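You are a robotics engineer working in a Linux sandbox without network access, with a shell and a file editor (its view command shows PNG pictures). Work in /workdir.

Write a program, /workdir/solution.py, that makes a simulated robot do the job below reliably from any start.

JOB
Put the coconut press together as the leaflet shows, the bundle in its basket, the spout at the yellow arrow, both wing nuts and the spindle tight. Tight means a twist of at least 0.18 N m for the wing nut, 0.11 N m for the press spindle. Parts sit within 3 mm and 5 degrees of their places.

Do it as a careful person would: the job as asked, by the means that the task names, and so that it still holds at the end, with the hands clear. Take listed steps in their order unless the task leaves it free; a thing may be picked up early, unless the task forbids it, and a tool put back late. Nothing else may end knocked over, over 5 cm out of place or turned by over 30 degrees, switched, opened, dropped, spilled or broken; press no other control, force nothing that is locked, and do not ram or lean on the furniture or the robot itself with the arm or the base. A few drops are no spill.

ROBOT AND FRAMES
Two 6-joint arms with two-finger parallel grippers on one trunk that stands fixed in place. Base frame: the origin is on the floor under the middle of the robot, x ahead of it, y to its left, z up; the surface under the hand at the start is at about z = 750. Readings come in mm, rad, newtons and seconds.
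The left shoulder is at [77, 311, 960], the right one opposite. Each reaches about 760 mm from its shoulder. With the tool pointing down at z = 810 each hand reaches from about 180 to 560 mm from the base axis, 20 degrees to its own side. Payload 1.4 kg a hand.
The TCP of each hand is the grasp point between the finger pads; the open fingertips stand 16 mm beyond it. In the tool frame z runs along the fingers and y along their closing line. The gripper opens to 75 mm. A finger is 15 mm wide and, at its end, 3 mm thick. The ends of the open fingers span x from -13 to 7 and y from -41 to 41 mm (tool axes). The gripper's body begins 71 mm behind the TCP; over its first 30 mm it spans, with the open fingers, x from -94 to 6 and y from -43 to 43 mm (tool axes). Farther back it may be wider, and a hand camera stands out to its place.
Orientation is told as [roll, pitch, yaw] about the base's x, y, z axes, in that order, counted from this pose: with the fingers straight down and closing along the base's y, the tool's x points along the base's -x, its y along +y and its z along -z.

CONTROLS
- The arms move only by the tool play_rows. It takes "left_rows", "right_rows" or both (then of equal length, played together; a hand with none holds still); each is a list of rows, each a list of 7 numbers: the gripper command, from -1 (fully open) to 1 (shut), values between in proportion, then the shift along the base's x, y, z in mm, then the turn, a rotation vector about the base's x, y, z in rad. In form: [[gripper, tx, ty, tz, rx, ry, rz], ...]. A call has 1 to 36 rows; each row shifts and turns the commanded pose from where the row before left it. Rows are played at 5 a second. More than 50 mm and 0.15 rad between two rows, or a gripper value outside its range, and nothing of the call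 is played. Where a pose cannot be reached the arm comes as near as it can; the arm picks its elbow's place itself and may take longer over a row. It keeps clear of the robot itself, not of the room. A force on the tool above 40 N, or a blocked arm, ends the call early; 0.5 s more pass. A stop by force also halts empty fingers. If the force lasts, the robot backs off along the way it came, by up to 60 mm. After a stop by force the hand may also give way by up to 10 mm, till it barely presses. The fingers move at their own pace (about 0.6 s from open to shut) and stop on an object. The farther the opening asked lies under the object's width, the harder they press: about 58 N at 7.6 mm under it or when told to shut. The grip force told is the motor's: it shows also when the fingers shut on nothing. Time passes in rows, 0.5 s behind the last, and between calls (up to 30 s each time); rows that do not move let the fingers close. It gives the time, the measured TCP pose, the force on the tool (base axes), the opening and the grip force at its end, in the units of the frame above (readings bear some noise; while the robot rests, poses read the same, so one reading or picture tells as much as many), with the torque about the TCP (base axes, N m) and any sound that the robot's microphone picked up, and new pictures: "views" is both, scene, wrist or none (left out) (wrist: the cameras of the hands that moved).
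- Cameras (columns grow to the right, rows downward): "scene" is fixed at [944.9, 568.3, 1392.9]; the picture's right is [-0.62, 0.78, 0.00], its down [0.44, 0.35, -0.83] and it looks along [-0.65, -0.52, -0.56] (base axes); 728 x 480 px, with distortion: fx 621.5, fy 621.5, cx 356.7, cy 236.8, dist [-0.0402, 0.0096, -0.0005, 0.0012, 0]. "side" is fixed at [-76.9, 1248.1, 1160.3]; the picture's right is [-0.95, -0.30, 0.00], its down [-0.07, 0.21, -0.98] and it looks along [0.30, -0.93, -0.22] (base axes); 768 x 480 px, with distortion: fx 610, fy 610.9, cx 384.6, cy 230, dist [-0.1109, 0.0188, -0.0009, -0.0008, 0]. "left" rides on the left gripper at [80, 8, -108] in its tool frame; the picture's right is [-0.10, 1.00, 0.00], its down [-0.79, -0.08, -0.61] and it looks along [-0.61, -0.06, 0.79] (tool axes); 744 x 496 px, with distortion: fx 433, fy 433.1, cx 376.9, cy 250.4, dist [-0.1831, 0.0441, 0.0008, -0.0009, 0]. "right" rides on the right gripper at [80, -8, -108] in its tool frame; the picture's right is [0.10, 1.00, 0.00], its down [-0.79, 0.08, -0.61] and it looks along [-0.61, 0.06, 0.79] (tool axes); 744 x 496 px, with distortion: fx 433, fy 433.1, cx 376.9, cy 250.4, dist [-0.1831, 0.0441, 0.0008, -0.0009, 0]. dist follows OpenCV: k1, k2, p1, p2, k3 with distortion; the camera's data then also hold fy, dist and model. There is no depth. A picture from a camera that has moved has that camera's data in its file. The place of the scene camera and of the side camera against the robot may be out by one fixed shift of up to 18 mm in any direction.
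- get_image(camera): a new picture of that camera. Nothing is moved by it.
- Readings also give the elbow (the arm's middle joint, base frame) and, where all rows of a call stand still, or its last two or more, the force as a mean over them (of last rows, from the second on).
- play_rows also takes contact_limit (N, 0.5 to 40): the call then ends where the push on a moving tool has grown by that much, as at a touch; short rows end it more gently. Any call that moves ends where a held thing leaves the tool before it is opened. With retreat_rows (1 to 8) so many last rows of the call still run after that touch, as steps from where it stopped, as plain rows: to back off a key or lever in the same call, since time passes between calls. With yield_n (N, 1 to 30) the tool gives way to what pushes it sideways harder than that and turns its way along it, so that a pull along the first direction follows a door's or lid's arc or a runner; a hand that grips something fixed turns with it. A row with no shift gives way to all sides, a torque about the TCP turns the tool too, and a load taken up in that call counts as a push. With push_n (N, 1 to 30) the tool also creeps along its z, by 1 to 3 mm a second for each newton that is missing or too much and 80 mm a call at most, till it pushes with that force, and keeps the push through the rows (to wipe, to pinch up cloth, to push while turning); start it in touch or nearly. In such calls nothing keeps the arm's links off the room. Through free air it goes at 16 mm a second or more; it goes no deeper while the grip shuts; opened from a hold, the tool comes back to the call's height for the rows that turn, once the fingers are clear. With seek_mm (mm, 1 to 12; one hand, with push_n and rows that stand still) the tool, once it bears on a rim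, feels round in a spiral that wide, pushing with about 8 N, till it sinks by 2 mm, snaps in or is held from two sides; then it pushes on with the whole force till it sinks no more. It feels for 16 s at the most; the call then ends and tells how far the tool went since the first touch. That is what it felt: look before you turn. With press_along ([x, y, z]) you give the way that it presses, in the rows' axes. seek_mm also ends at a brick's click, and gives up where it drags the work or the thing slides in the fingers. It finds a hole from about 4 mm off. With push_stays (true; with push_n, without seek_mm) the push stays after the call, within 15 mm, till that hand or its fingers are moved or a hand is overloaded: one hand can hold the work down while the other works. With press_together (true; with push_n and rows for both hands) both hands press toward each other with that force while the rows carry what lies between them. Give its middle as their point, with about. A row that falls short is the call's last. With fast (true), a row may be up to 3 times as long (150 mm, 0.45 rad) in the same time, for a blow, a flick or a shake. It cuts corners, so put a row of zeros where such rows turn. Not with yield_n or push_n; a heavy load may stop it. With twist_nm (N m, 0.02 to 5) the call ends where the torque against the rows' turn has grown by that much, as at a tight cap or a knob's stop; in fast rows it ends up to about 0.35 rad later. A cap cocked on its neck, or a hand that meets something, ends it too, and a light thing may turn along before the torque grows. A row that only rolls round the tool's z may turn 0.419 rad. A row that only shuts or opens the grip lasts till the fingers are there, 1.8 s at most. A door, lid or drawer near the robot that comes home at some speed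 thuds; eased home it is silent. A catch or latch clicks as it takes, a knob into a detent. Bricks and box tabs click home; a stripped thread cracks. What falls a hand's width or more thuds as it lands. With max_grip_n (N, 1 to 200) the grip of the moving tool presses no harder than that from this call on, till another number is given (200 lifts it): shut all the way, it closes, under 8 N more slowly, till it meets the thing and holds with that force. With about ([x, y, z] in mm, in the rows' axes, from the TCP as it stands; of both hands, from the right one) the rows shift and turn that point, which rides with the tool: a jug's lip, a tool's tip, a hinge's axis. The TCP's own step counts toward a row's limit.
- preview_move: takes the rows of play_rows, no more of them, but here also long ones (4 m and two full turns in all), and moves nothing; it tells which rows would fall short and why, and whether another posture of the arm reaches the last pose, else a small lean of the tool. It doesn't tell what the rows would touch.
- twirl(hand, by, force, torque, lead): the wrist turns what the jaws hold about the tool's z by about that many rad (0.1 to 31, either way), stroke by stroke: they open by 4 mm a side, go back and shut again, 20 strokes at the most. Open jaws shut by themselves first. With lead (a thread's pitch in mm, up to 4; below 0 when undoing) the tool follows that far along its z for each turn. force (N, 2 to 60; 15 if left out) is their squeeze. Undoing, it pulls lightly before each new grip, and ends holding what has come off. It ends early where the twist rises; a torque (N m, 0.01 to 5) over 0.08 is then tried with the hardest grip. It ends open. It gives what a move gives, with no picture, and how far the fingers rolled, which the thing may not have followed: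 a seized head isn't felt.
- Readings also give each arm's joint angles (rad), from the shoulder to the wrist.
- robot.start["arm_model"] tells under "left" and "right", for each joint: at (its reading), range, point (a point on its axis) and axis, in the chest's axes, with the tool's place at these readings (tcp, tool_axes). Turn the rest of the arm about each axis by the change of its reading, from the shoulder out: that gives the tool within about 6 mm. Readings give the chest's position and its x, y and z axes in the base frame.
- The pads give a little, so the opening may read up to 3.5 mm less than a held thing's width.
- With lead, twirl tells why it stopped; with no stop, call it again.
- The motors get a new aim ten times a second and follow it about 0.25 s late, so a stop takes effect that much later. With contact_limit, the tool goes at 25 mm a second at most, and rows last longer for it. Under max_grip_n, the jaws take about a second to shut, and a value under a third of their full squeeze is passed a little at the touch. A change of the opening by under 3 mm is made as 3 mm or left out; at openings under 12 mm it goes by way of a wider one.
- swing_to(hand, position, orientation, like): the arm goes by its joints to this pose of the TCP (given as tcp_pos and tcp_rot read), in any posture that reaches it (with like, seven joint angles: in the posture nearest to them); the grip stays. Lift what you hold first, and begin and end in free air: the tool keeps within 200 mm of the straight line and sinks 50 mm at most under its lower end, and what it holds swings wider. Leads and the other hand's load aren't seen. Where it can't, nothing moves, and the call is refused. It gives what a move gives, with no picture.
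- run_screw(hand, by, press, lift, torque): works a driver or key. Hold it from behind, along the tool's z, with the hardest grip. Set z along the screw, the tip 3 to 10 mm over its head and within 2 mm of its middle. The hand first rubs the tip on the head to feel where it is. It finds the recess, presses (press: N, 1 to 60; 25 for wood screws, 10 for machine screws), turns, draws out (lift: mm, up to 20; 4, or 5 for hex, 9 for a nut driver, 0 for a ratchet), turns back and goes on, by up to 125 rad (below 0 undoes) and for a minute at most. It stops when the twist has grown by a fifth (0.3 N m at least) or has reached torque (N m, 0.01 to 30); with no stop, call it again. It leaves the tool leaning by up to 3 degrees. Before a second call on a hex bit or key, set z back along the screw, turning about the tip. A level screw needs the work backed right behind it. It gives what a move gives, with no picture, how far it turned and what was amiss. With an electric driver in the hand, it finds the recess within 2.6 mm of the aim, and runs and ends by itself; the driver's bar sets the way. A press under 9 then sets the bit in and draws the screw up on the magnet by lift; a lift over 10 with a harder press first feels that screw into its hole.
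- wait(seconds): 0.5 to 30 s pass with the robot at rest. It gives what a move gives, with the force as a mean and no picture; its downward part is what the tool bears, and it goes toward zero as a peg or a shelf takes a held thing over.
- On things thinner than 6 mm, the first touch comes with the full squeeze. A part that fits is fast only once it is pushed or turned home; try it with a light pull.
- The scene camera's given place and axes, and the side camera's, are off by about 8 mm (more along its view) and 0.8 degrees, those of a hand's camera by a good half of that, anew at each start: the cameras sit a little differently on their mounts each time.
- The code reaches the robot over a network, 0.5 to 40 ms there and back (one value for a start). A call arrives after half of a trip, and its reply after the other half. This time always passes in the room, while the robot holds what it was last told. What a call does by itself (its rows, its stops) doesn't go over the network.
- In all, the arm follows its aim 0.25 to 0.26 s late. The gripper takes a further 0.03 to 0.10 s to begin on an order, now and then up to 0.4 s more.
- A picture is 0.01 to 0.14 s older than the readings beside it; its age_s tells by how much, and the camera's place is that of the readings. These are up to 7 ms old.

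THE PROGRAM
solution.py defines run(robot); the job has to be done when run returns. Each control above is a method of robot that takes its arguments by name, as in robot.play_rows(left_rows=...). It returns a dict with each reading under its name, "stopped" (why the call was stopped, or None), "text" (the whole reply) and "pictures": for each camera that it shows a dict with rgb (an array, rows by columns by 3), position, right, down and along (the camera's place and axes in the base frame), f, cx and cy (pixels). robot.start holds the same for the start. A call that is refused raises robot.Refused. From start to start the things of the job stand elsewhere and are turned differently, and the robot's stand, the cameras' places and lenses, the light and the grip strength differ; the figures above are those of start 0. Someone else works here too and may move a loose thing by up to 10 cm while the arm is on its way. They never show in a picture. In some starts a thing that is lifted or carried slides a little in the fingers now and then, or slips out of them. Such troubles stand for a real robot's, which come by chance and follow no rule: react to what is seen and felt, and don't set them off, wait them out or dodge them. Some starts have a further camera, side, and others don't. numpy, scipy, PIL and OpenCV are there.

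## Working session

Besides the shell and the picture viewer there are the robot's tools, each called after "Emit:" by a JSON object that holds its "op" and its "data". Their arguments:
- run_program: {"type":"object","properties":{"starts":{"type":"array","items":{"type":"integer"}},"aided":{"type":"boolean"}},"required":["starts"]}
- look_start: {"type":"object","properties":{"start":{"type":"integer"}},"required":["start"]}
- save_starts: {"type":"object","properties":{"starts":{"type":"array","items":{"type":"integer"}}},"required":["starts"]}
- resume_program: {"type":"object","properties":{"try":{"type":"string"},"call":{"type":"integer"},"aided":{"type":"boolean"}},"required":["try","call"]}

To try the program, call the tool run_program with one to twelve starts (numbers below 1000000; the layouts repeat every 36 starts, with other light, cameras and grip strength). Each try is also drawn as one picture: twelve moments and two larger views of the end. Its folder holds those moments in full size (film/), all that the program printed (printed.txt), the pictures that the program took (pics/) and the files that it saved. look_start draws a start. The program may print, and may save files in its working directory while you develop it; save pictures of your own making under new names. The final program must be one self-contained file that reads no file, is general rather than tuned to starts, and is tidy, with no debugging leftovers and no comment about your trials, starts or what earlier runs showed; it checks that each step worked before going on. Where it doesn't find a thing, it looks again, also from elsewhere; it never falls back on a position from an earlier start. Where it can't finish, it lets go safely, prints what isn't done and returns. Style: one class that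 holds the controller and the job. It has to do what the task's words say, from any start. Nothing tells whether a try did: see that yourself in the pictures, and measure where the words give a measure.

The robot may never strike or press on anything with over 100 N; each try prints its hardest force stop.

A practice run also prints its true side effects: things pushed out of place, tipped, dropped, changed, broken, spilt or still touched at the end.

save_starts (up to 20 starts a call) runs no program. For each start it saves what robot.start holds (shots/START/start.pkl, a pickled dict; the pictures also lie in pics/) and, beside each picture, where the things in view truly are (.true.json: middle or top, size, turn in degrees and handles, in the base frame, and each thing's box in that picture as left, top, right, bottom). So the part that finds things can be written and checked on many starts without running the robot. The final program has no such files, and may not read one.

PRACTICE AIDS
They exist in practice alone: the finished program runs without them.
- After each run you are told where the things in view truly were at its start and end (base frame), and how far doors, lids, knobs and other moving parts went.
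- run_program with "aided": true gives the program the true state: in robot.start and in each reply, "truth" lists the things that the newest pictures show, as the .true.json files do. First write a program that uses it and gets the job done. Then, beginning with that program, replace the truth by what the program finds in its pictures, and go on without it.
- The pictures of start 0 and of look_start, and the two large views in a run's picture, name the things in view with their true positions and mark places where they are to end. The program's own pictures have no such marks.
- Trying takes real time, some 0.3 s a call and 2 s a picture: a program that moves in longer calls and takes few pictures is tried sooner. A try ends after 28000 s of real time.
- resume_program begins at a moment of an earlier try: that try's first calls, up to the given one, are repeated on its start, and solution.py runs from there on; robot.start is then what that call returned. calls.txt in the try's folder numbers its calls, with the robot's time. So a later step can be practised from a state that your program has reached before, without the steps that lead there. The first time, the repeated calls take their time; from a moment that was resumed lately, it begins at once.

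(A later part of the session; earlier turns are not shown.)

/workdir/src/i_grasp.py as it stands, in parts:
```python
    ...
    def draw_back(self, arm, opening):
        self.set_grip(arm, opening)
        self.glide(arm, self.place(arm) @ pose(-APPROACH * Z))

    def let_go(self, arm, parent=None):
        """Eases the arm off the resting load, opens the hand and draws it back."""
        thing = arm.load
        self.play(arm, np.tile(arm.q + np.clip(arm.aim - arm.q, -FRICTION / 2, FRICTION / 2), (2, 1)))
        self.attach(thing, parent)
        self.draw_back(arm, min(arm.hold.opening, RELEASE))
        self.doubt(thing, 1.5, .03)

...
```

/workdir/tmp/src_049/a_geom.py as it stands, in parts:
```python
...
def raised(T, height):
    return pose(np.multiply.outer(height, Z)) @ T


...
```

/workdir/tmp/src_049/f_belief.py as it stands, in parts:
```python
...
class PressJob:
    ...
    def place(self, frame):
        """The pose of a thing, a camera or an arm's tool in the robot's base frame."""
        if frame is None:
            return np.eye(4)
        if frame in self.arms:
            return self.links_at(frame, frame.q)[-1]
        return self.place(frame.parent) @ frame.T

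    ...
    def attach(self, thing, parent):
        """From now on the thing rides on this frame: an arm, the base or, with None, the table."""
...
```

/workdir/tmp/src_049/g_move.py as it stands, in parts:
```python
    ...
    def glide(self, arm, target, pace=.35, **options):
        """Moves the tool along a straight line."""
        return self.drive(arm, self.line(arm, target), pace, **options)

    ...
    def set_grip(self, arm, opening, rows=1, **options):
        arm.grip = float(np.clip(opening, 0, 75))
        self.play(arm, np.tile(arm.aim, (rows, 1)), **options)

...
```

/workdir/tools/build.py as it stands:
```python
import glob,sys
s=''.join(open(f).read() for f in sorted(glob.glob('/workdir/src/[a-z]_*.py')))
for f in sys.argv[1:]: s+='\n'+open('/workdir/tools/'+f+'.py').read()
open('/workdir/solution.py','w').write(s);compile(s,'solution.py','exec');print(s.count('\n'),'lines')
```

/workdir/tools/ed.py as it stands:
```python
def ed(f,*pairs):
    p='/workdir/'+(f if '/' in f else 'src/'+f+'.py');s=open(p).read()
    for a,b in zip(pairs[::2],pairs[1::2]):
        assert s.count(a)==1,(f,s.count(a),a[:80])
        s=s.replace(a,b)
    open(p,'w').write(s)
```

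Emit:
{"op": "run_program", "data": {"starts": [189,180,143,111,118,114,179,188,175,108,109,117], "aided": true}}

```text
start 189: the program ran to its end; ended at 276 s after 162 calls; force stops 0; side effects: none; picture: runs/050_start189/film.png
truly, at the start (base frame, mm): press base middle [414.0, -5.0, 830.0], turned -175.0 degrees; spouted drip pan middle [519.0, 238.0, 770.0], turned -155.0 degrees; punched press basket middle [335.0, 163.0, 795.0], turned -122.0 degrees; grated coconut bundle middle [295.0, 406.0, 782.0], turned 146.0 degrees; pressing plate middle [459.0, 354.0, 783.0], turned -85.0 degrees; spacer tube middle [520.0, -266.0, 815.0], turned -98.0 degrees; spacer tube middle [511.0, -325.0, 815.0], turned -98.0 degrees; cross beam middle [267.0, -225.0, 768.0], turned -107.0 degrees; wing nut middle [455.0, -340.0, 770.0], turned 87.0 degrees; wing nut middle [302.0, -388.0, 770.0], turned -15.0 degrees; press spindle middle [552.0, -437.0, 767.0], turned 63.0 degrees; coconut press parts board middle [450.0, 271.0, 754.0], turned -85.0 degrees; coconut press parts board middle [418.0, -337.0, 769.0], turned -98.0 degrees
truly, at the end (base frame, mm): press base middle [414.0, -5.0, 830.0], turned -175.0 degrees; spouted drip pan middle [413.0, 9.0, 777.0], turned -175.0 degrees; punched press basket middle [413.0, -4.0, 806.0], turned -119.0 degrees; grated coconut bundle middle [411.0, -5.0, 800.0], turned 2.0 degrees; pressing plate middle [459.0, 354.0, 783.0], turned -85.0 degrees; spacer tube middle [520.0, -266.0, 815.0], turned -98.0 degrees; spacer tube middle [511.0, -325.0, 815.0], turned -98.0 degrees; cross beam middle [267.0, -225.0, 768.0], turned -107.0 degrees; wing nut middle [455.0, -340.0, 770.0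], turned 87.0 degrees; wing nut middle [302.0, -388.0, 770.0], turned -15.0 degrees; press spindle middle [552.0, -437.0, 767.0], turned 63.0 degrees; coconut press parts board middle [418.0, -337.0, 769.0], turned -98.0 degrees; coconut press parts board middle [450.0, 271.0, 754.0], turned -85.0 degrees; coconut press leaflet middle [752.0, 16.0, 883.0], turned -96.0 degrees

start 180: the program ran to its end; ended at 321 s after 215 calls; force stops 0; side effects: none; picture: runs/050_start180/film.png
truly, at the start (base frame, mm): press base middle [390.0, 26.0, 830.0], turned 18.0 degrees; spouted drip pan middle [469.0, 241.0, 770.0], turned -70.0 degrees; punched press basket middle [294.0, 282.0, 795.0], turned 101.0 degrees; grated coconut bundle middle [225.0, 395.0, 784.0], turned -132.0 degrees; pressing plate middle [405.0, 471.0, 783.0], turned 98.0 degrees; spacer tube middle [461.0, -179.0, 815.0], turned -83.0 degrees; spacer tube middle [469.0, -239.0, 815.0], turned -83.0 degrees; cross beam middle [527.0, -202.0, 770.0], turned -79.0 degrees; wing nut middle [269.0, -248.0, 770.0], turned -149.0 degrees; wing nut middle [280.0, -373.0, 770.0], turned 165.0 degrees; press spindle middle [454.0, -357.0, 769.0], turned 51.0 degrees; coconut press parts board middle [384.0, 326.0, 754.0], turned -86.0 degrees; coconut press parts board middle [383.0, -275.0, 769.0], turned -83.0 degrees; coconut press leaflet middle [700.0, 16.0, 883.0], turned -90.0 degrees
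truly, at the end (base frame, mm): press base middle [390.0, 26.0, 830.0], turned 18.0 degrees; spouted drip pan middle [394.0, 13.0, 777.0], turned 17.0 degrees; punched press basket middle [390.0, 24.0, 806.0], turned 157.0 degrees; grated coconut bundle middle [390.0, 26.0, 800.0], turned 120.0 degrees; pressing plate middle [405.0, 471.0, 783.0], turned 98.0 degrees; spacer tube middle [461.0, -179.0, 815.0], turned -83.0 degrees; spacer tube middle [469.0, -239.0, 815.0], turned -83.0 degrees; cross beam middle [527.0, -202.0, 770.0], turned -79.0 degrees; wing nut middle [269.0, -248.0, 770.0], turned -149.0 degrees; wing nut middle [280.0, -373.0, 770.0], turned 165.0 degrees; press spindle middle [454.0, -357.0, 769.0], turned 51.0 degrees; coconut press parts board middle [383.0, -275.0, 769.0], turned -83.0 degrees; coconut press leaflet middle [700.0, 16.0, 883.0], turned -90.0 degrees; coconut press parts board middle [384.0, 326.0, 754.0], turned -86.0 degrees

start 143: the program ran to its end; ended at 255 s after 147 calls; force stops 0; side effects: none; picture: runs/050_start143/film.png
truly, at the start (base frame, mm): press base middle [400.0, -37.0, 830.0], turned 165.0 degrees; spouted drip pan middle [506.0, 196.0, 770.0], turned -165.0 degrees; punched press basket middle [316.0, 186.0, 795.0], turned 157.0 degrees; grated coconut bundle middle [361.0, 352.0, 784.0], turned 55.0 degrees; pressing plate middle [467.0, 321.0, 783.0], turned -95.0 degrees; spacer tube middle [502.0, -235.0, 815.0], turned -94.0 degrees; spacer tube middle [498.0, -295.0, 815.0], turned -94.0 degrees; cross beam middle [391.0, -312.0, 770.0], turned -94.0 degrees; wing nut middle [298.0, -304.0, 770.0], turned 50.0 degrees; wing nut middle [295.0, -449.0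, 766.0], turned -66.0 degrees; press spindle middle [559.0, -330.0, 767.0], turned -30.0 degrees; coconut press parts board middle [444.0, 241.0, 754.0], turned -95.0 degrees; coconut press parts board middle [406.0, -313.0, 769.0], turned -94.0 degrees
truly, at the end (base frame, mm): press base middle [400.0, -37.0, 830.0], turned 165.0 degrees; spouted drip pan middle [404.0, -25.0, 777.0], turned 165.0 degrees; punched press basket middle [401.0, -36.0, 806.0], turned -175.0 degrees; grated coconut bundle middle [401.0, -38.0, 800.0], turned 23.0 degrees; pressing plate middle [467.0, 321.0, 783.0], turned -95.0 degrees; spacer tube middle [502.0, -235.0, 815.0], turned -94.0 degrees; spacer tube middle [498.0, -295.0, 815.0], turned -94.0 degrees; cross beam middle [391.0, -312.0, 770.0], turned -94.0 degrees; wing nut middle [298.0, -304.0, 770.0], turned 50.0 degrees; wing nut middle [295.0, -449.0, 766.0], turned -66.0 degrees; press spindle middle [559.0, -330.0, 767.0], turned -30.0 degrees; coconut press parts board middle [444.0, 241.0, 754.0], turned -95.0 degrees; coconut press parts board middle [406.0, -313.0, 769.0], turned -94.0 degrees; coconut press leaflet middle [734.0, 78.0, 883.0], turned -90.0 degrees

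start 111: the program ran to its end; ended at 355 s after 182 calls; force stops 0; side effects: press basket is still touched; picture: runs/050_start111/film.png
truly, at the start (base frame, mm): press base middle [468.0, -100.0, 830.0], turned -36.0 degrees; spouted drip pan middle [497.0, 121.0, 770.0], turned 84.0 degrees; punched press basket middle [331.0, 163.0, 795.0], turned 96.0 degrees; grated coconut bundle middle [320.0, 303.0, 784.0], turned 12.0 degrees; pressing plate middle [466.0, 317.0, 783.0], turned 85.0 degrees; spacer tube middle [506.0, -302.0, 815.0], turned -93.0 degrees; spacer tube middle [504.0, -362.0, 815.0], turned -93.0 degrees; cross beam middle [397.0, -382.0, 770.0], turned -93.0 degrees; wing nut middle [283.0, -274.0, 770.0], turned 71.0 degrees; wing nut middle [328.0, -476.0, 770.0], turned 71.0 degrees; press spindle middle [432.0, -524.0, 766.0], turned 119.0 degrees; coconut press parts board middle [412.0, -383.0, 769.0], turned -93.0 degrees; coconut press parts board middle [427.0, 192.0, 754.0], turned -92.0 degrees; narrow steel tray middle [460.0, 733.0, 761.0], turned -90.0 degrees
truly, at the end (base frame, mm): press base middle [468.0, -100.0, 830.0], turned -36.0 degrees; spouted drip pan middle [460.0, -111.0, 777.0], turned -36.0 degrees; punched press basket middle [471.0, -118.0, 838.0], turned 60.0 degrees; grated coconut bundle middle [464.0, -100.0, 800.0], turned -64.0 degrees; pressing plate middle [466.0, 317.0, 783.0], turned 85.0 degrees; spacer tube middle [506.0, -302.0, 815.0], turned -93.0 degrees; spacer tube middle [504.0, -362.0, 815.0], turned -93.0 degrees; cross beam middle [397.0, -382.0, 770.0], turned -93.0 degrees; wing nut middle [283.0, -274.0, 770.0], turned 71.0 degrees; wing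 nut middle [328.0, -476.0, 770.0], turned 71.0 degrees; press spindle middle [432.0, -524.0, 766.0], turned 119.0 degrees; coconut press leaflet middle [736.0, -109.0, 883.0], turned -88.0 degrees; coconut press parts board middle [427.0, 192.0, 754.0], turned -92.0 degrees; coconut press parts board middle [412.0, -383.0, 769.0], turned -93.0 degrees

start 118: the program ran to its end; ended at 310 s after 175 calls; force stops 0; side effects: none; picture: runs/050_start118/film.png
truly, at the start (base frame, mm): press base middle [482.0, -29.0, 830.0], turned -15.0 degrees; spouted drip pan middle [579.0, 242.0, 770.0], turned 62.0 degrees; punched press basket middle [397.0, 217.0, 795.0], turned -60.0 degrees; grated coconut bundle middle [408.0, 368.0, 784.0], turned 113.0 degrees; pressing plate middle [531.0, 397.0, 783.0], turned -83.0 degrees; spacer tube middle [615.0, -227.0, 815.0], turned -90.0 degrees; spacer tube middle [615.0, -287.0, 815.0], turned -90.0 degrees; cross beam middle [436.0, -342.0, 770.0], turned -94.0 degrees; wing nut middle [342.0, -280.0, 760.0], turned 85.0 degrees; wing nut middle [378.0, -366.0, 770.0], turned -106.0 degrees; press spindle middle [590.0, -427.0, 769.0], turned 71.0 degrees; coconut press parts board middle [525.0, -311.0, 769.0], turned -90.0 degrees; coconut press parts board middle [526.0, 314.0, 754.0], turned -83.0 degrees
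truly, at the end (base frame, mm): press base middle [482.0, -29.0, 830.0], turned -15.0 degrees; spouted drip pan middle [478.0, -42.0, 777.0], turned -14.0 degrees; punched press basket middle [481.0, -30.0, 806.0], turned -141.0 degrees; grated coconut bundle middle [480.0, -30.0, 800.0], turned 118.0 degrees; pressing plate middle [531.0, 397.0, 783.0], turned -83.0 degrees; spacer tube middle [615.0, -227.0, 815.0], turned -90.0 degrees; spacer tube middle [615.0, -287.0, 815.0], turned -90.0 degrees; cross beam middle [436.0, -342.0, 770.0], turned -94.0 degrees; wing nut middle [342.0, -280.0, 760.0], turned 85.0 degrees; wing nut middle [378.0, -366.0, 770.0], turned -106.0 degrees; press spindle middle [590.0, -427.0, 769.0], turned 71.0 degrees; coconut press parts board middle [525.0, -311.0, 769.0], turned -90.0 degrees; coconut press parts board middle [526.0, 314.0, 754.0], turned -83.0 degrees; coconut press leaflet middle [852.0, 39.0, 883.0], turned -100.0 degrees

start 114: the program ran to its end; ended at 333 s after 177 calls; force stops 0; side effects: none; picture: runs/050_start114/film.png
truly, at the start (base frame, mm): press base middle [437.0, -115.0, 830.0], turned -57.0 degrees; spouted drip pan middle [519.0, 136.0, 770.0], turned -160.0 degrees; punched press basket middle [318.0, 114.0, 795.0], turned 10.0 degrees; grated coconut bundle middle [307.0, 282.0, 784.0], turned 174.0 degrees; pressing plate middle [529.0, 294.0, 783.0], turned 83.0 degrees; spacer tube middle [518.0, -338.0, 815.0], turned -90.0 degrees; spacer tube middle [519.0, -398.0, 815.0], turned -90.0 degrees; cross beam middle [448.0, -436.0, 770.0], turned 109.0 degrees; wing nut middle [263.0, -370.0, 762.0], turned -97.0 degrees; wing nut middle [354.0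, -462.0, 770.0], turned 7.0 degrees; press spindle middle [578.0, -531.0, 767.0], turned 126.0 degrees; coconut press parts board middle [453.0, 174.0, 754.0], turned -90.0 degrees; coconut press parts board middle [429.0, -423.0, 769.0], turned -90.0 degrees
truly, at the end (base frame, mm): press base middle [437.0, -115.0, 830.0], turned -57.0 degrees; spouted drip pan middle [427.0, -121.0, 777.0], turned -57.0 degrees; punched press basket middle [438.0, -115.0, 806.0], turned -22.0 degrees; grated coconut bundle middle [438.0, -115.0, 800.0], turned -3.0 degrees; pressing plate middle [529.0, 294.0, 783.0], turned 83.0 degrees; spacer tube middle [518.0, -338.0, 815.0], turned -90.0 degrees; spacer tube middle [519.0, -398.0, 815.0], turned -90.0 degrees; cross beam middle [448.0, -436.0, 770.0], turned 109.0 degrees; wing nut middle [263.0, -370.0, 762.0], turned -97.0 degrees; wing nut middle [354.0, -462.0, 770.0], turned 7.0 degrees; press spindle middle [578.0, -531.0, 767.0], turned 126.0 degrees; coconut press parts board middle [453.0, 174.0, 754.0], turned -90.0 degrees; coconut press leaflet middle [731.0, -79.0, 883.0], turned -89.0 degrees; coconut press parts board middle [429.0, -423.0, 769.0], turned -90.0 degrees

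start 179: the program ran to its end; ended at 262 s after 155 calls; force stops 0; side effects: none; picture: runs/050_start179/film.png
truly, at the start (base frame, mm): press base middle [400.0, -38.0, 830.0], turned 165.0 degrees; spouted drip pan middle [506.0, 196.0, 770.0], turned -165.0 degrees; punched press basket middle [316.0, 185.0, 795.0], turned 157.0 degrees; grated coconut bundle middle [362.0, 352.0, 784.0], turned 55.0 degrees; pressing plate middle [467.0, 321.0, 783.0], turned -95.0 degrees; spacer tube middle [502.0, -235.0, 815.0], turned -94.0 degrees; spacer tube middle [497.0, -295.0, 815.0], turned -94.0 degrees; cross beam middle [391.0, -312.0, 770.0], turned -94.0 degrees; wing nut middle [298.0, -304.0, 770.0], turned 50.0 degrees; wing nut middle [295.0, -449.0, 766.0], turned -66.0 degrees; press spindle middle [559.0, -330.0, 767.0], turned -30.0 degrees; coconut press parts board middle [444.0, 241.0, 754.0], turned -95.0 degrees; coconut press parts board middle [406.0, -313.0, 769.0], turned -94.0 degrees
truly, at the end (base frame, mm): press base middle [400.0, -38.0, 830.0], turned 165.0 degrees; spouted drip pan middle [404.0, -25.0, 777.0], turned 166.0 degrees; punched press basket middle [400.0, -36.0, 806.0], turned 175.0 degrees; grated coconut bundle middle [400.0, -39.0, 800.0], turned 61.0 degrees; pressing plate middle [467.0, 321.0, 783.0], turned -95.0 degrees; spacer tube middle [502.0, -235.0, 815.0], turned -94.0 degrees; spacer tube middle [497.0, -295.0, 815.0], turned -94.0 degrees; cross beam middle [391.0, -312.0, 770.0], turned -94.0 degrees; wing nut middle [298.0, -304.0, 770.0], turned 50.0 degrees; wing nut middle [295.0, -449.0, 766.0], turned -66.0 degrees; press spindle middle [559.0, -330.0,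 767.0], turned -30.0 degrees; coconut press parts board middle [406.0, -313.0, 769.0], turned -94.0 degrees; coconut press parts board middle [444.0, 241.0, 754.0], turned -95.0 degrees; coconut press leaflet middle [734.0, 77.0, 883.0], turned -90.0 degrees

start 188: the program ran to its end; ended at 314 s after 179 calls; force stops 0; side effects: none; picture: runs/050_start188/film.png
truly, at the start (base frame, mm): press base middle [513.0, 92.0, 830.0], turned 40.0 degrees; spouted drip pan middle [621.0, 351.0, 770.0], turned 116.0 degrees; punched press basket middle [385.0, 314.0, 795.0], turned -78.0 degrees; grated coconut bundle middle [395.0, 478.0, 784.0], turned -51.0 degrees; pressing plate middle [509.0, 516.0, 783.0], turned -165.0 degrees; spacer tube middle [631.0, -125.0, 815.0], turned -86.0 degrees; spacer tube middle [635.0, -185.0, 815.0], turned -86.0 degrees; cross beam middle [513.0, -317.0, 770.0], turned -94.0 degrees; wing nut middle [478.0, -163.0, 770.0], turned 61.0 degrees; wing nut middle [364.0, -210.0, 762.0], turned 117.0 degrees; press spindle middle [596.0, -355.0, 765.0], turned -92.0 degrees; coconut press parts board middle [521.0, 410.0, 754.0], turned -86.0 degrees; coconut press parts board middle [547.0, -216.0, 769.0], turned -86.0 degrees
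truly, at the end (base frame, mm): press base middle [513.0, 92.0, 830.0], turned 40.0 degrees; spouted drip pan middle [520.0, 83.0, 777.0], turned 39.0 degrees; punched press basket middle [511.0, 93.0, 806.0], turned -45.0 degrees; grated coconut bundle middle [513.0, 92.0, 800.0], turned -41.0 degrees; pressing plate middle [509.0, 516.0, 783.0], turned -165.0 degrees; spacer tube middle [631.0, -125.0, 815.0], turned -86.0 degrees; spacer tube middle [635.0, -185.0, 815.0], turned -86.0 degrees; cross beam middle [513.0, -317.0, 770.0], turned -94.0 degrees; wing nut middle [478.0, -163.0, 770.0], turned 61.0 degrees; wing nut middle [364.0, -210.0, 762.0], turned 117.0 degrees; press spindle middle [596.0, -355.0, 765.0], turned -92.0 degrees; coconut press parts board middle [547.0, -216.0, 769.0], turned -86.0 degrees; coconut press leaflet middle [836.0, -28.0, 883.0], turned -92.0 degrees; coconut press parts board middle [521.0, 410.0, 754.0], turned -86.0 degrees

start 175: the program ran to its end; ended at 405 s after 215 calls; force stops 0; side effects: none; picture: runs/050_start175/film.png
truly, at the start (base frame, mm): press base middle [561.0, -71.0, 830.0], turned 9.0 degrees; spouted drip pan middle [540.0, 180.0, 770.0], turned 111.0 degrees; punched press basket middle [377.0, 87.0, 794.0], turned 4.0 degrees; grated coconut bundle middle [361.0, 287.0, 784.0], turned 119.0 degrees; pressing plate middle [537.0, 387.0, 782.0], turned -143.0 degrees; spacer tube middle [549.0, -306.0, 815.0], turned -77.0 degrees; spacer tube middle [563.0, -365.0, 815.0], turned -77.0 degrees; cross beam middle [452.0, -351.0, 770.0], turned -101.0 degrees; wing nut middle [358.0, -428.0, 770.0], turned -75.0 degrees; wing nut middle [428.0, -504.0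, 770.0], turned -8.0 degrees; press spindle middle [615.0, -477.0, 769.0], turned 8.0 degrees; coconut press parts board middle [475.0, 237.0, 754.0], turned -90.0 degrees; coconut press parts board middle [481.0, -409.0, 769.0], turned -77.0 degrees
truly, at the end (base frame, mm): press base middle [492.0, -79.0, 830.0], turned 12.0 degrees; spouted drip pan middle [495.0, -92.0, 777.0], turned 13.0 degrees; punched press basket middle [492.0, -80.0, 806.0], turned 69.0 degrees; grated coconut bundle middle [491.0, -82.0, 800.0], turned 117.0 degrees; pressing plate middle [537.0, 387.0, 782.0], turned -143.0 degrees; spacer tube middle [549.0, -306.0, 815.0], turned -77.0 degrees; spacer tube middle [563.0, -365.0, 815.0], turned -77.0 degrees; cross beam middle [452.0, -351.0, 770.0], turned -101.0 degrees; wing nut middle [358.0, -428.0, 770.0], turned -75.0 degrees; wing nut middle [428.0, -504.0, 770.0], turned -8.0 degrees; press spindle middle [615.0, -477.0, 769.0], turned 8.0 degrees; coconut press leaflet middle [797.0, -67.0, 883.0], turned -91.0 degrees; coconut press parts board middle [475.0, 237.0, 754.0], turned -90.0 degrees; coconut press parts board middle [481.0, -409.0, 769.0], turned -77.0 degrees

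start 108: the program ran to its end; ended at 257 s after 150 calls; force stops 0; side effects: none; picture: runs/050_start108/film.png
truly, at the start (base frame, mm): press base middle [390.0, 26.0, 830.0], turned 18.0 degrees; spouted drip pan middle [469.0, 241.0, 770.0], turned -70.0 degrees; punched press basket middle [294.0, 282.0, 795.0], turned 101.0 degrees; grated coconut bundle middle [225.0, 395.0, 784.0], turned -132.0 degrees; pressing plate middle [405.0, 471.0, 783.0], turned 98.0 degrees; spacer tube middle [461.0, -179.0, 815.0], turned -83.0 degrees; spacer tube middle [469.0, -239.0, 815.0], turned -83.0 degrees; cross beam middle [527.0, -202.0, 770.0], turned -79.0 degrees; wing nut middle [269.0, -248.0, 770.0], turned -149.0 degrees; wing nut middle [280.0, -373.0, 770.0], turned 165.0 degrees; press spindle middle [454.0, -357.0, 769.0], turned 51.0 degrees; coconut press parts board middle [384.0, 326.0, 754.0], turned -86.0 degrees; coconut press parts board middle [383.0, -275.0, 769.0], turned -83.0 degrees; coconut press leaflet middle [700.0, 16.0, 883.0], turned -90.0 degrees
truly, at the end (base frame, mm): press base middle [390.0, 26.0, 830.0], turned 18.0 degrees; spouted drip pan middle [394.0, 13.0, 777.0], turned 18.0 degrees; punched press basket middle [389.0, 26.0, 806.0], turned 108.0 degrees; grated coconut bundle middle [389.0, 26.0, 800.0], turned 147.0 degrees; pressing plate middle [405.0, 471.0, 783.0], turned 98.0 degrees; spacer tube middle [461.0, -179.0, 815.0], turned -83.0 degrees; spacer tube middle [469.0, -239.0, 815.0], turned -83.0 degrees; cross beam middle [527.0, -202.0, 770.0], turned -79.0 degrees; wing nut middle [269.0, -248.0, 770.0], turned -149.0 degrees; wing nut middle [280.0, -373.0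, 770.0], turned 165.0 degrees; press spindle middle [454.0, -357.0, 769.0], turned 51.0 degrees; coconut press parts board middle [383.0, -275.0, 769.0], turned -83.0 degrees; coconut press leaflet middle [700.0, 16.0, 883.0], turned -90.0 degrees; coconut press parts board middle [384.0, 326.0, 754.0], turned -86.0 degrees

start 109: the program ran to its end; ended at 372 s after 231 calls; force stops 0; side effects: none; picture: runs/050_start109/film.png
truly, at the start (base frame, mm): press base middle [356.0, -33.0, 830.0], turned -84.0 degrees; spouted drip pan middle [407.0, 287.0, 770.0], turned -151.0 degrees; punched press basket middle [273.0, 178.0, 795.0], turned -81.0 degrees; grated coconut bundle middle [243.0, 351.0, 784.0], turned -161.0 degrees; pressing plate middle [339.0, 399.0, 783.0], turned -81.0 degrees; spacer tube middle [417.0, -246.0, 815.0], turned -92.0 degrees; spacer tube middle [415.0, -306.0, 815.0], turned -92.0 degrees; cross beam middle [230.0, -457.0, 770.0], turned -172.0 degrees; wing nut middle [293.0, -266.0, 770.0], turned 88.0 degrees; wing nut middle [183.0, -366.0, 770.0], turned 52.0 degrees; press spindle middle [484.0, -303.0, 766.0], turned -68.0 degrees; coconut press parts board middle [324.0, -328.0, 769.0], turned -92.0 degrees; coconut press parts board middle [336.0, 315.0, 754.0], turned -81.0 degrees; coconut press leaflet middle [650.0, 17.0, 883.0], turned -92.0 degrees
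truly, at the end (base frame, mm): press base middle [356.0, -33.0, 830.0], turned -84.0 degrees; spouted drip pan middle [343.0, -34.0, 777.0], turned -85.0 degrees; punched press basket middle [355.0, -32.0, 806.0], turned -165.0 degrees; grated coconut bundle middle [354.0, -30.0, 800.0], turned 35.0 degrees; pressing plate middle [339.0, 399.0, 783.0], turned -81.0 degrees; spacer tube middle [417.0, -246.0, 815.0], turned -92.0 degrees; spacer tube middle [415.0, -306.0, 815.0], turned -92.0 degrees; cross beam middle [230.0, -457.0, 770.0], turned -172.0 degrees; wing nut middle [293.0, -266.0, 770.0], turned 88.0 degrees; wing nut middle [183.0, -366.0, 770.0], turned 52.0 degrees; press spindle middle [484.0, -303.0, 766.0], turned -68.0 degrees; coconut press parts board middle [324.0, -328.0, 769.0], turned -92.0 degrees; coconut press leaflet middle [650.0, 17.0, 883.0], turned -92.0 degrees; coconut press parts board middle [336.0, 315.0, 754.0], turned -81.0 degrees

start 117: the program ran to its end; ended at 313 s after 192 calls; force stops 0; side effects: none; picture: runs/050_start117/film.png
truly, at the start (base frame, mm): press base middle [414.0, -5.0, 830.0], turned -175.0 degrees; spouted drip pan middle [519.0, 238.0, 770.0], turned -155.0 degrees; punched press basket middle [335.0, 163.0, 795.0], turned -122.0 degrees; grated coconut bundle middle [295.0, 406.0, 782.0], turned 146.0 degrees; pressing plate middle [459.0, 354.0, 783.0], turned -85.0 degrees; spacer tube middle [520.0, -266.0, 815.0], turned -98.0 degrees; spacer tube middle [511.0, -325.0, 815.0], turned -98.0 degrees; cross beam middle [267.0, -225.0, 768.0], turned -107.0 degrees; wing nut middle [455.0, -340.0, 770.0], turned 87.0 degrees; wing nut middle [302.0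, -388.0, 770.0], turned -15.0 degrees; press spindle middle [552.0, -437.0, 767.0], turned 63.0 degrees; coconut press parts board middle [450.0, 271.0, 754.0], turned -85.0 degrees; coconut press parts board middle [418.0, -337.0, 769.0], turned -98.0 degrees
truly, at the end (base frame, mm): press base middle [414.0, -5.0, 830.0], turned -175.0 degrees; spouted drip pan middle [412.0, 8.0, 777.0], turned -175.0 degrees; punched press basket middle [413.0, -4.0, 806.0], turned -133.0 degrees; grated coconut bundle middle [414.0, -5.0, 800.0], turned -3.0 degrees; pressing plate middle [459.0, 354.0, 783.0], turned -85.0 degrees; spacer tube middle [520.0, -266.0, 815.0], turned -98.0 degrees; spacer tube middle [511.0, -325.0, 815.0], turned -98.0 degrees; cross beam middle [267.0, -225.0, 768.0], turned -107.0 degrees; wing nut middle [455.0, -340.0, 770.0], turned 87.0 degrees; wing nut middle [302.0, -388.0, 770.0], turned -15.0 degrees; press spindle middle [552.0, -437.0, 767.0], turned 63.0 degrees; coconut press parts board middle [450.0, 271.0, 754.0], turned -85.0 degrees; coconut press parts board middle [418.0, -337.0, 769.0], turned -98.0 degrees; coconut press leaflet middle [752.0, 16.0, 883.0], turned -96.0 degrees
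```

```bash
cd /workdir; cp tmp/solution_049.py solution.py; for f in runs/050_*/log.txt; do echo $f; awk '/===== bundle/,0' $f | grep "plan_grip" | tail -1 | cut -c13-150; grep BUN $f | tail -6 | head -5 | cut -c17-120; done
```

```text
runs/050_start108/log.txt
plan_grip bundle => left m0.22 tcp[-1.  0. 51.] z[ 0.22 -0.01 -0.98] x[-0.97  0.1  -0.22] stopNone cpu1.9
hover o54.6 true [ -1.   0. -26.] t 0 basket [  1.   0. -24.] 0 belief [ -0.3   0.2 -24.4] l0.3
lower o54.6 true [  0.   0. -29.] t 0 basket [  1.   0. -24.] 0 belief [  0.2   0.2 -28.4] l0.3
set_grip o61.6 true [ -1.   0. -30.] t 0 basket [  0.  -2. -23.] 0 belief [ -0.5   0.6 -28.7] l0.5
draw_back o65.8 true [ -1.   0. -30.] t 0 basket [ -1.   0. -24.] 0 belief [ -0.5   0.6 -28.7] l0.5
set_in o65.8 true [ -1.   0. -30.] t 0 basket [ -1.   0. -24.] 0 belief [ -0.5   0.2 -29.1] l0.8
runs/050_start109/log.txt
plan_grip bundle => left m0.52 tcp[-3. -1. 50.] z[-0.03  0.42 -0.91] x[ 0.03 -0.9  -0.42] stopNone cpu3.4
hover o55.0 true [ -1.   1. -24.] t 0 basket [  0.  -1. -24.] 0 belief [  0.2  -0.4 -25.4] l0.5
lower o55.0 true [ -1.   2. -28.] t 0 basket [  0.  -1. -24.] 0 belief [  0.    0.6 -28.7] l0.3
set_grip o64.0 true [ -2.   3. -30.] t 0 basket [ -1.   1. -24.] 0 belief [  0.2   0.7 -28.7] l0.3
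draw_back o66.0 true [ -2.   3. -30.] t 0 basket [ -1.   1. -24.] 0 belief [  0.2   0.7 -28.7] l0.3
set_in o66.0 true [ -2.   3. -30.] t 0 basket [ -1.   1. -24.] 0 belief [ -1.6   1.8 -26.6] l1.6
runs/050_start111/log.txt
plan_grip bundle => right m0.39 tcp[ 3. -0. 50.] z[ 0.41 -0.08 -0.91] x[-0.86  0.29 -0.42] stopNone cpu4.5
hover o55.1 true [ -2.   1. -26.] t 1 basket [  1.  -1. -24.] 0 belief [ -1.1   0.9 -25.2] l0.1
lower o55.1 true [ -1.   1. -29.] t 1 basket [  1.  -1. -24.] 0 belief [ -0.8   1.3 -27.4] l0.1
set_grip o62.6 true [ -4.   1. -30.] t 0 basket [ -1.   0. -23.] 0 belief [ -1.4  -0.  -28.3] l0.3
draw_back o62.9 true [ -4.   0. -30.] t 0 basket [  3. -18.   8.] 2 belief [ -1.4  -0.  -28.3] l0.3
set_in o62.9 true [ -4.   0. -30.] t 0 basket [  3. -18.   8.] 2 belief [ -1.6   0.6 -28.3] l0.2
runs/050_start114/log.txt
plan_grip bundle => right m0.46 tcp[ 3. -1. 50.] z[ 0.39 -0.07 -0.92] x[-0.9   0.18 -0.4 ] stopNone cpu4.9
hover o55.3 true [  0.   0. -25.] t 0 basket [  1.   0. -24.] 0 belief [ -0.6  -0.4 -24.2] l0.4
lower o55.3 true [  1.   0. -30.] t 0 basket [  1.   0. -24.] 0 belief [  0.2   0.3 -28.5] l0.5
set_grip o61.9 true [  1.   0. -30.] t 0 basket [  1.   0. -24.] 0 belief [  0.2   0.2 -28.5] l0.5
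draw_back o66.1 true [  1.   0. -30.] t 0 basket [  1.   0. -24.] 0 belief [  0.2   0.2 -28.5] l0.5
set_in o66.1 true [  1.   0. -30.] t 0 basket [  1.   0. -24.] 0 belief [  0.1   0.3 -26.5] l0.5
runs/050_start117/log.txt
plan_grip bundle => left m0.57 tcp[ 1. -3. 50.] z[-0.    0.15 -0.99] x[ 0.05 -0.99 -0.15] stopNone cpu3.2
hover o54.9 true [  0.  -1. -25.] t 1 basket [  0.   0. -24.] 0 belief [ -0.5  -0.1 -24.9] l0.2
lower o54.9 true [  0.   0. -30.] t 1 basket [  0.   0. -24.] 0 belief [ -0.3   1.  -29.5] l0.1
set_grip o65.4 true [  0.   0. -30.] t 0 basket [  0.   1. -24.] 0 belief [ -0.5   0.7 -29.4] l0.1
draw_back o66.0 true [  0.   0. -30.] t 0 basket [ -1.   1. -24.] 0 belief [ -0.5   0.7 -29.4] l0.1
set_in o66.0 true [  0.   0. -30.] t 0 basket [ -1.   1. -24.] 0 belief [ -0.8   0.3 -27.1] l1.3
runs/050_start118/log.txt
plan_grip bundle => left m0.58 tcp[ 0.  3. 50.] z[ 0.23 -0.29 -0.93] x[-0.55  0.75 -0.38] stopNone cpu1.7
hover o54.8 true [ -1.  -1. -25.] t 0 basket [ -1.   0. -24.] 0 belief [ -0.1  -0.5 -24.7] l0.1
lower o54.8 true [ -2.  -1. -30.] t 1 basket [ -1.   0. -24.] 0 belief [ -1.   -0.7 -29.5] l0.4
set_grip o65.8 true [ -2.  -1. -30.] t 0 basket [ -1.  -1. -24.] 0 belief [ -0.5  -0.  -29.5] l0.4
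draw_back o65.8 true [ -2.  -1. -30.] t 0 basket [ -1.  -1. -24.] 0 belief [ -0.5  -0.  -29.5] l0.4
set_in o65.8 true [ -2.  -1. -30.] t 0 basket [ -1.  -1. -24.] 0 belief [ -0.1  -0.8 -29.1] l1.2
runs/050_start143/log.txt
plan_grip bundle => left m0.51 tcp[ 0.  3. 50.] z[ 0.26 -0.29 -0.92] x[-0.62  0.68 -0.39] stopNone cpu2.5
hover o54.4 true [  1.   0. -25.] t 1 basket [  1.   1. -24.] 0 belief [ -0.    0.1 -23.9] l0.2
lower o54.4 true [  1.  -1. -30.] t 1 basket [  1.   1. -24.] 0 belief [  0.4  -0.5 -28.8] l0.2
set_grip o66.4 true [  1.  -1. -30.] t 0 basket [  1.   1. -24.] 0 belief [  0.4  -0.4 -28.8] l0.2
draw_back o66.4 true [  1.  -1. -30.] t 0 basket [  1.   1. -24.] 0 belief [  0.4  -0.4 -28.8] l0.2
set_in o66.4 true [  1.  -1. -30.] t 0 basket [  1.   1. -24.] 0 belief [  0.3  -0.5 -26.9] l1.4
runs/050_start175/log.txt
plan_grip bundle => right m0.12 tcp[-0. -3. 50.] z[ 0.23  0.33 -0.92] x[-0.53 -0.75 -0.4 ] stopNone cpu2.3
hover o55.2 true [  0.  -2. -24.] t 2 basket [  0.   0. -24.] 0 belief [  0.8  -0.5 -23.9] l0.1
lower o55.2 true [ -1.  -2. -29.] t 2 basket [  0.   0. -24.] 0 belief [ -0.2  -0.7 -29.4] l0.3
set_grip o64.3 true [ -1.  -3. -30.] t 0 basket [  0.  -1. -24.] 0 belief [ -0.4  -0.3 -29.2] l0.3
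draw_back o66.2 true [ -1.  -3. -30.] t 0 basket [  0.  -1. -24.] 0 belief [ -0.4  -0.3 -29.2] l0.3
set_in o66.2 true [ -1.  -3. -30.] t 0 basket [  0.  -1. -24.] 0 belief [ -1.5  -0.9 -29.8] l0.9
runs/050_start179/log.txt
plan_grip bundle => left m0.59 tcp[ 1.  3. 50.] z[ 0.21 -0.3  -0.93] x[-0.56  0.74 -0.36] stopNone cpu2.7
hover o54.9 true [  0.   0. -23.] t 1 basket [  0.   0. -24.] 0 belief [  0.   -0.5 -22.2] l0.5
lower o54.9 true [  0.  -1. -30.] t 1 basket [  0.   0. -24.] 0 belief [  0.5  -1.  -28.8] l0.5
set_grip o63.3 true [  0.  -1. -30.] t 0 basket [  1.   1. -23.] 0 belief [  0.8  -0.4 -28.6] l0.5
draw_back o65.9 true [  0.  -1. -30.] t 0 basket [  0.   2. -24.] 0 belief [  0.8  -0.4 -28.6] l0.5
set_in o65.9 true [  0.  -1. -30.] t 0 basket [  0.   2. -24.] 0 belief [  0.1  -1.9 -28.3] l1.0
runs/050_start180/log.txt
plan_grip bundle => left m0.35 tcp[-1.  0. 54.] z[ 0.2   0.03 -0.98] x[-0.97 -0.11 -0.2 ] stopNone cpu1.8
hover o54.9 true [  0.   0. -25.] t 0 basket [  0.  -1. -24.] 0 belief [  0.2   0.1 -22.6] l0.5
lower o54.9 true [  0.   0. -30.] t 0 basket [  0.  -1. -24.] 0 belief [  0.    0.1 -27.5] l0.5
set_grip o65.5 true [  0.   0. -30.] t 0 basket [  0.  -2. -23.] 0 belief [  0.3   0.4 -27.3] l0.5
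draw_back o66.1 true [  0.   0. -30.] t 0 basket [  0.  -2. -24.] 0 belief [  0.3   0.4 -27.3] l0.5
set_in o66.1 true [  0.   0. -30.] t 0 basket [  0.  -2. -24.] 0 belief [  0.5   0.7 -27.6] l1.5
runs/050_start188/log.txt
plan_grip bundle => left m0.48 tcp[-1.  3. 50.] z[ 0.4   0.   -0.92] x[-0.92 -0.01 -0.4 ] stopNone cpu2.7
hover o54.9 true [ -1.   1. -26.] t 1 basket [ -1.   0. -24.] 0 belief [  0.    0.7 -25. ] l0.8
lower o54.9 true [  0.   1. -29.] t 1 basket [ -1.   0. -24.] 0 belief [  0.    0.6 -28.3] l1.0
set_grip o64.1 true [  0.   0. -30.] t 0 basket [ -2.   1. -23.] 0 belief [  1.    0.5 -28.4] l1.2
draw_back o65.8 true [  0.   0. -30.] t 0 basket [ -2.   1. -24.] 0 belief [  1.    0.5 -28.4] l1.2
set_in o65.8 true [  0.   0. -30.] t 0 basket [ -2.   1. -24.] 0 belief [  1.4  -1.2 -28.3] l1.7
runs/050_start189/log.txt
plan_grip bundle => left m0.59 tcp[ 1. -3. 50.] z[ 0.05  0.13 -0.99] x[-0.06 -0.99 -0.14] stopNone cpu3.3
hover o54.7 true [ -1.   0. -23.] t 1 basket [  0.   0. -24.] 0 belief [  0.1  -0.6 -23.4] l0.1
lower o54.7 true [ -2.   0. -30.] t 1 basket [  0.   0. -24.] 0 belief [ -1.6  -0.3 -30.4] l0.1
set_grip o65.3 true [ -3.   0. -30.] t 0 basket [ -1.   1. -24.] 0 belief [ -1.    0.2 -30.2] l0.2
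draw_back o65.6 true [ -3.   0. -30.] t 0 basket [ -1.   1. -24.] 0 belief [ -1.    0.2 -30.2] l0.2
set_in o65.6 true [ -3.   0. -30.] t 0 basket [ -1.   1. -24.] 0 belief [ -1.4  -0.9 -30. ] l1.1
```

```bash
cd /workdir/tools; cat > /tmp/p2.py <<'EOF'
from ed import ed
ed('i_grasp',
'''    def let_go(self, arm, parent=None):
        """Eases the arm off the resting load, opens the hand and draws it back."""
''','''    def let_go(self, arm, parent=None, rise=0.):
        """Eases the arm off the resting load, opens the hand and draws it back.

        In a tight spot the fingers only just come free, and rise by so much before they open wide."""
''',
'''        self.attach(thing, parent)
        self.draw_back(''','''        self.attach(thing, parent)
        if rise:
            self.set_grip(arm, arm.opening + 4.5)
            self.glide(arm, raised(self.place(arm), rise), .1)
        self.draw_back(''')
ed('j_fit',"self.let_go(arm, self.base)\n            for viewer","self.let_go(arm, self.base, 2 * step.gap)\n            for viewer")
EOF
PYTHONPATH=. python3 /tmp/p2.py && python3 build.py dev full bund; diff -r ../tmp/src_049 ../src
```

```text
2060 lines
diff -r ../tmp/src_049/d_parts.py ../src/d_parts.py
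145c145
< def job_step(name, x, z, hovers, within, slack=(2.5, 2.5), lean=.07, drop=0., tight=0., torque=0.):
---
> def job_step(name, x, z, hovers, within, slack=(2.5, 2.5), lean=.07, gap=0., tight=0., torque=0.):
148,149c148,149
<     In its place it may be seen off by slack (mm sideways and upward) and lean (rad). If the fingers cannot follow
<     it all the way, it is let go higher by drop, and the heights count from there.
---
>     In its place it may be seen off by slack (mm sideways and upward) and lean (rad). If the fingers have hardly room
>     at the bottom, the heights count from a gap above it, and the part is set straight down from there.
153c153
<                   lean=lean, drop=drop, tight=tight, torque=torque)
---
>                   lean=lean, gap=gap, tight=tight, torque=torque)
157c157
<          job_step('bundle', 0, 25, [68, 0], 1., (5, 9), lean=.3, drop=5), job_step('plate', 0, 76, [21], .7, (3, 4)),
---
>          job_step('bundle', 0, 25, [68, 0, 0], 1., (5, 9), lean=.3, gap=5), job_step('plate', 0, 76, [21], .7, (3, 4)),
diff -r ../tmp/src_049/i_grasp.py ../src/i_grasp.py
123,124c123,126
<     def let_go(self, arm, parent=None, resting=True):
<         """Opens the hand and draws it back; if the load rests on something, the arm eases off first."""
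---
>     def let_go(self, arm, parent=None, rise=0.):
>         """Eases the arm off the resting load, opens the hand and draws it back.
> 
>         In a tight spot the fingers only just come free, and rise by so much before they open wide."""
126,127c128
<         if resting:
<             self.play(arm, np.tile(arm.q + np.clip(arm.aim - arm.q, -FRICTION / 2, FRICTION / 2), (2, 1)))
---
>         self.play(arm, np.tile(arm.q + np.clip(arm.aim - arm.q, -FRICTION / 2, FRICTION / 2), (2, 1)))
128a130,132
>         if rise:
>             self.set_grip(arm, arm.opening + 4.5)
>             self.glide(arm, raised(self.place(arm), rise), .1)
diff -r ../tmp/src_049/j_fit.py ../src/j_fit.py
77c77
<         if all(self.hover(arm, seat, height, step.within) for height in step.hovers) and not step.drop:
---
>         if all(self.hover(arm, seat, height, step.within) for height in step.hovers) and not step.gap:
81,82c81,83
<             self.let_go(arm, self.base, resting=not step.drop)
<             thing.T = raised(thing.T, -step.drop)
---
>             if step.gap:
>                 self.lower(arm, step.gap + self.offset(thing, seat)[1] + 1, .1)
>             self.let_go(arm, self.base, 2 * step.gap)
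98c99
<         arm, seat = self.fetch(thing, raised(step.seats, step.drop), rise)
---
>         arm, seat = self.fetch(thing, raised(step.seats, step.gap), rise)
```

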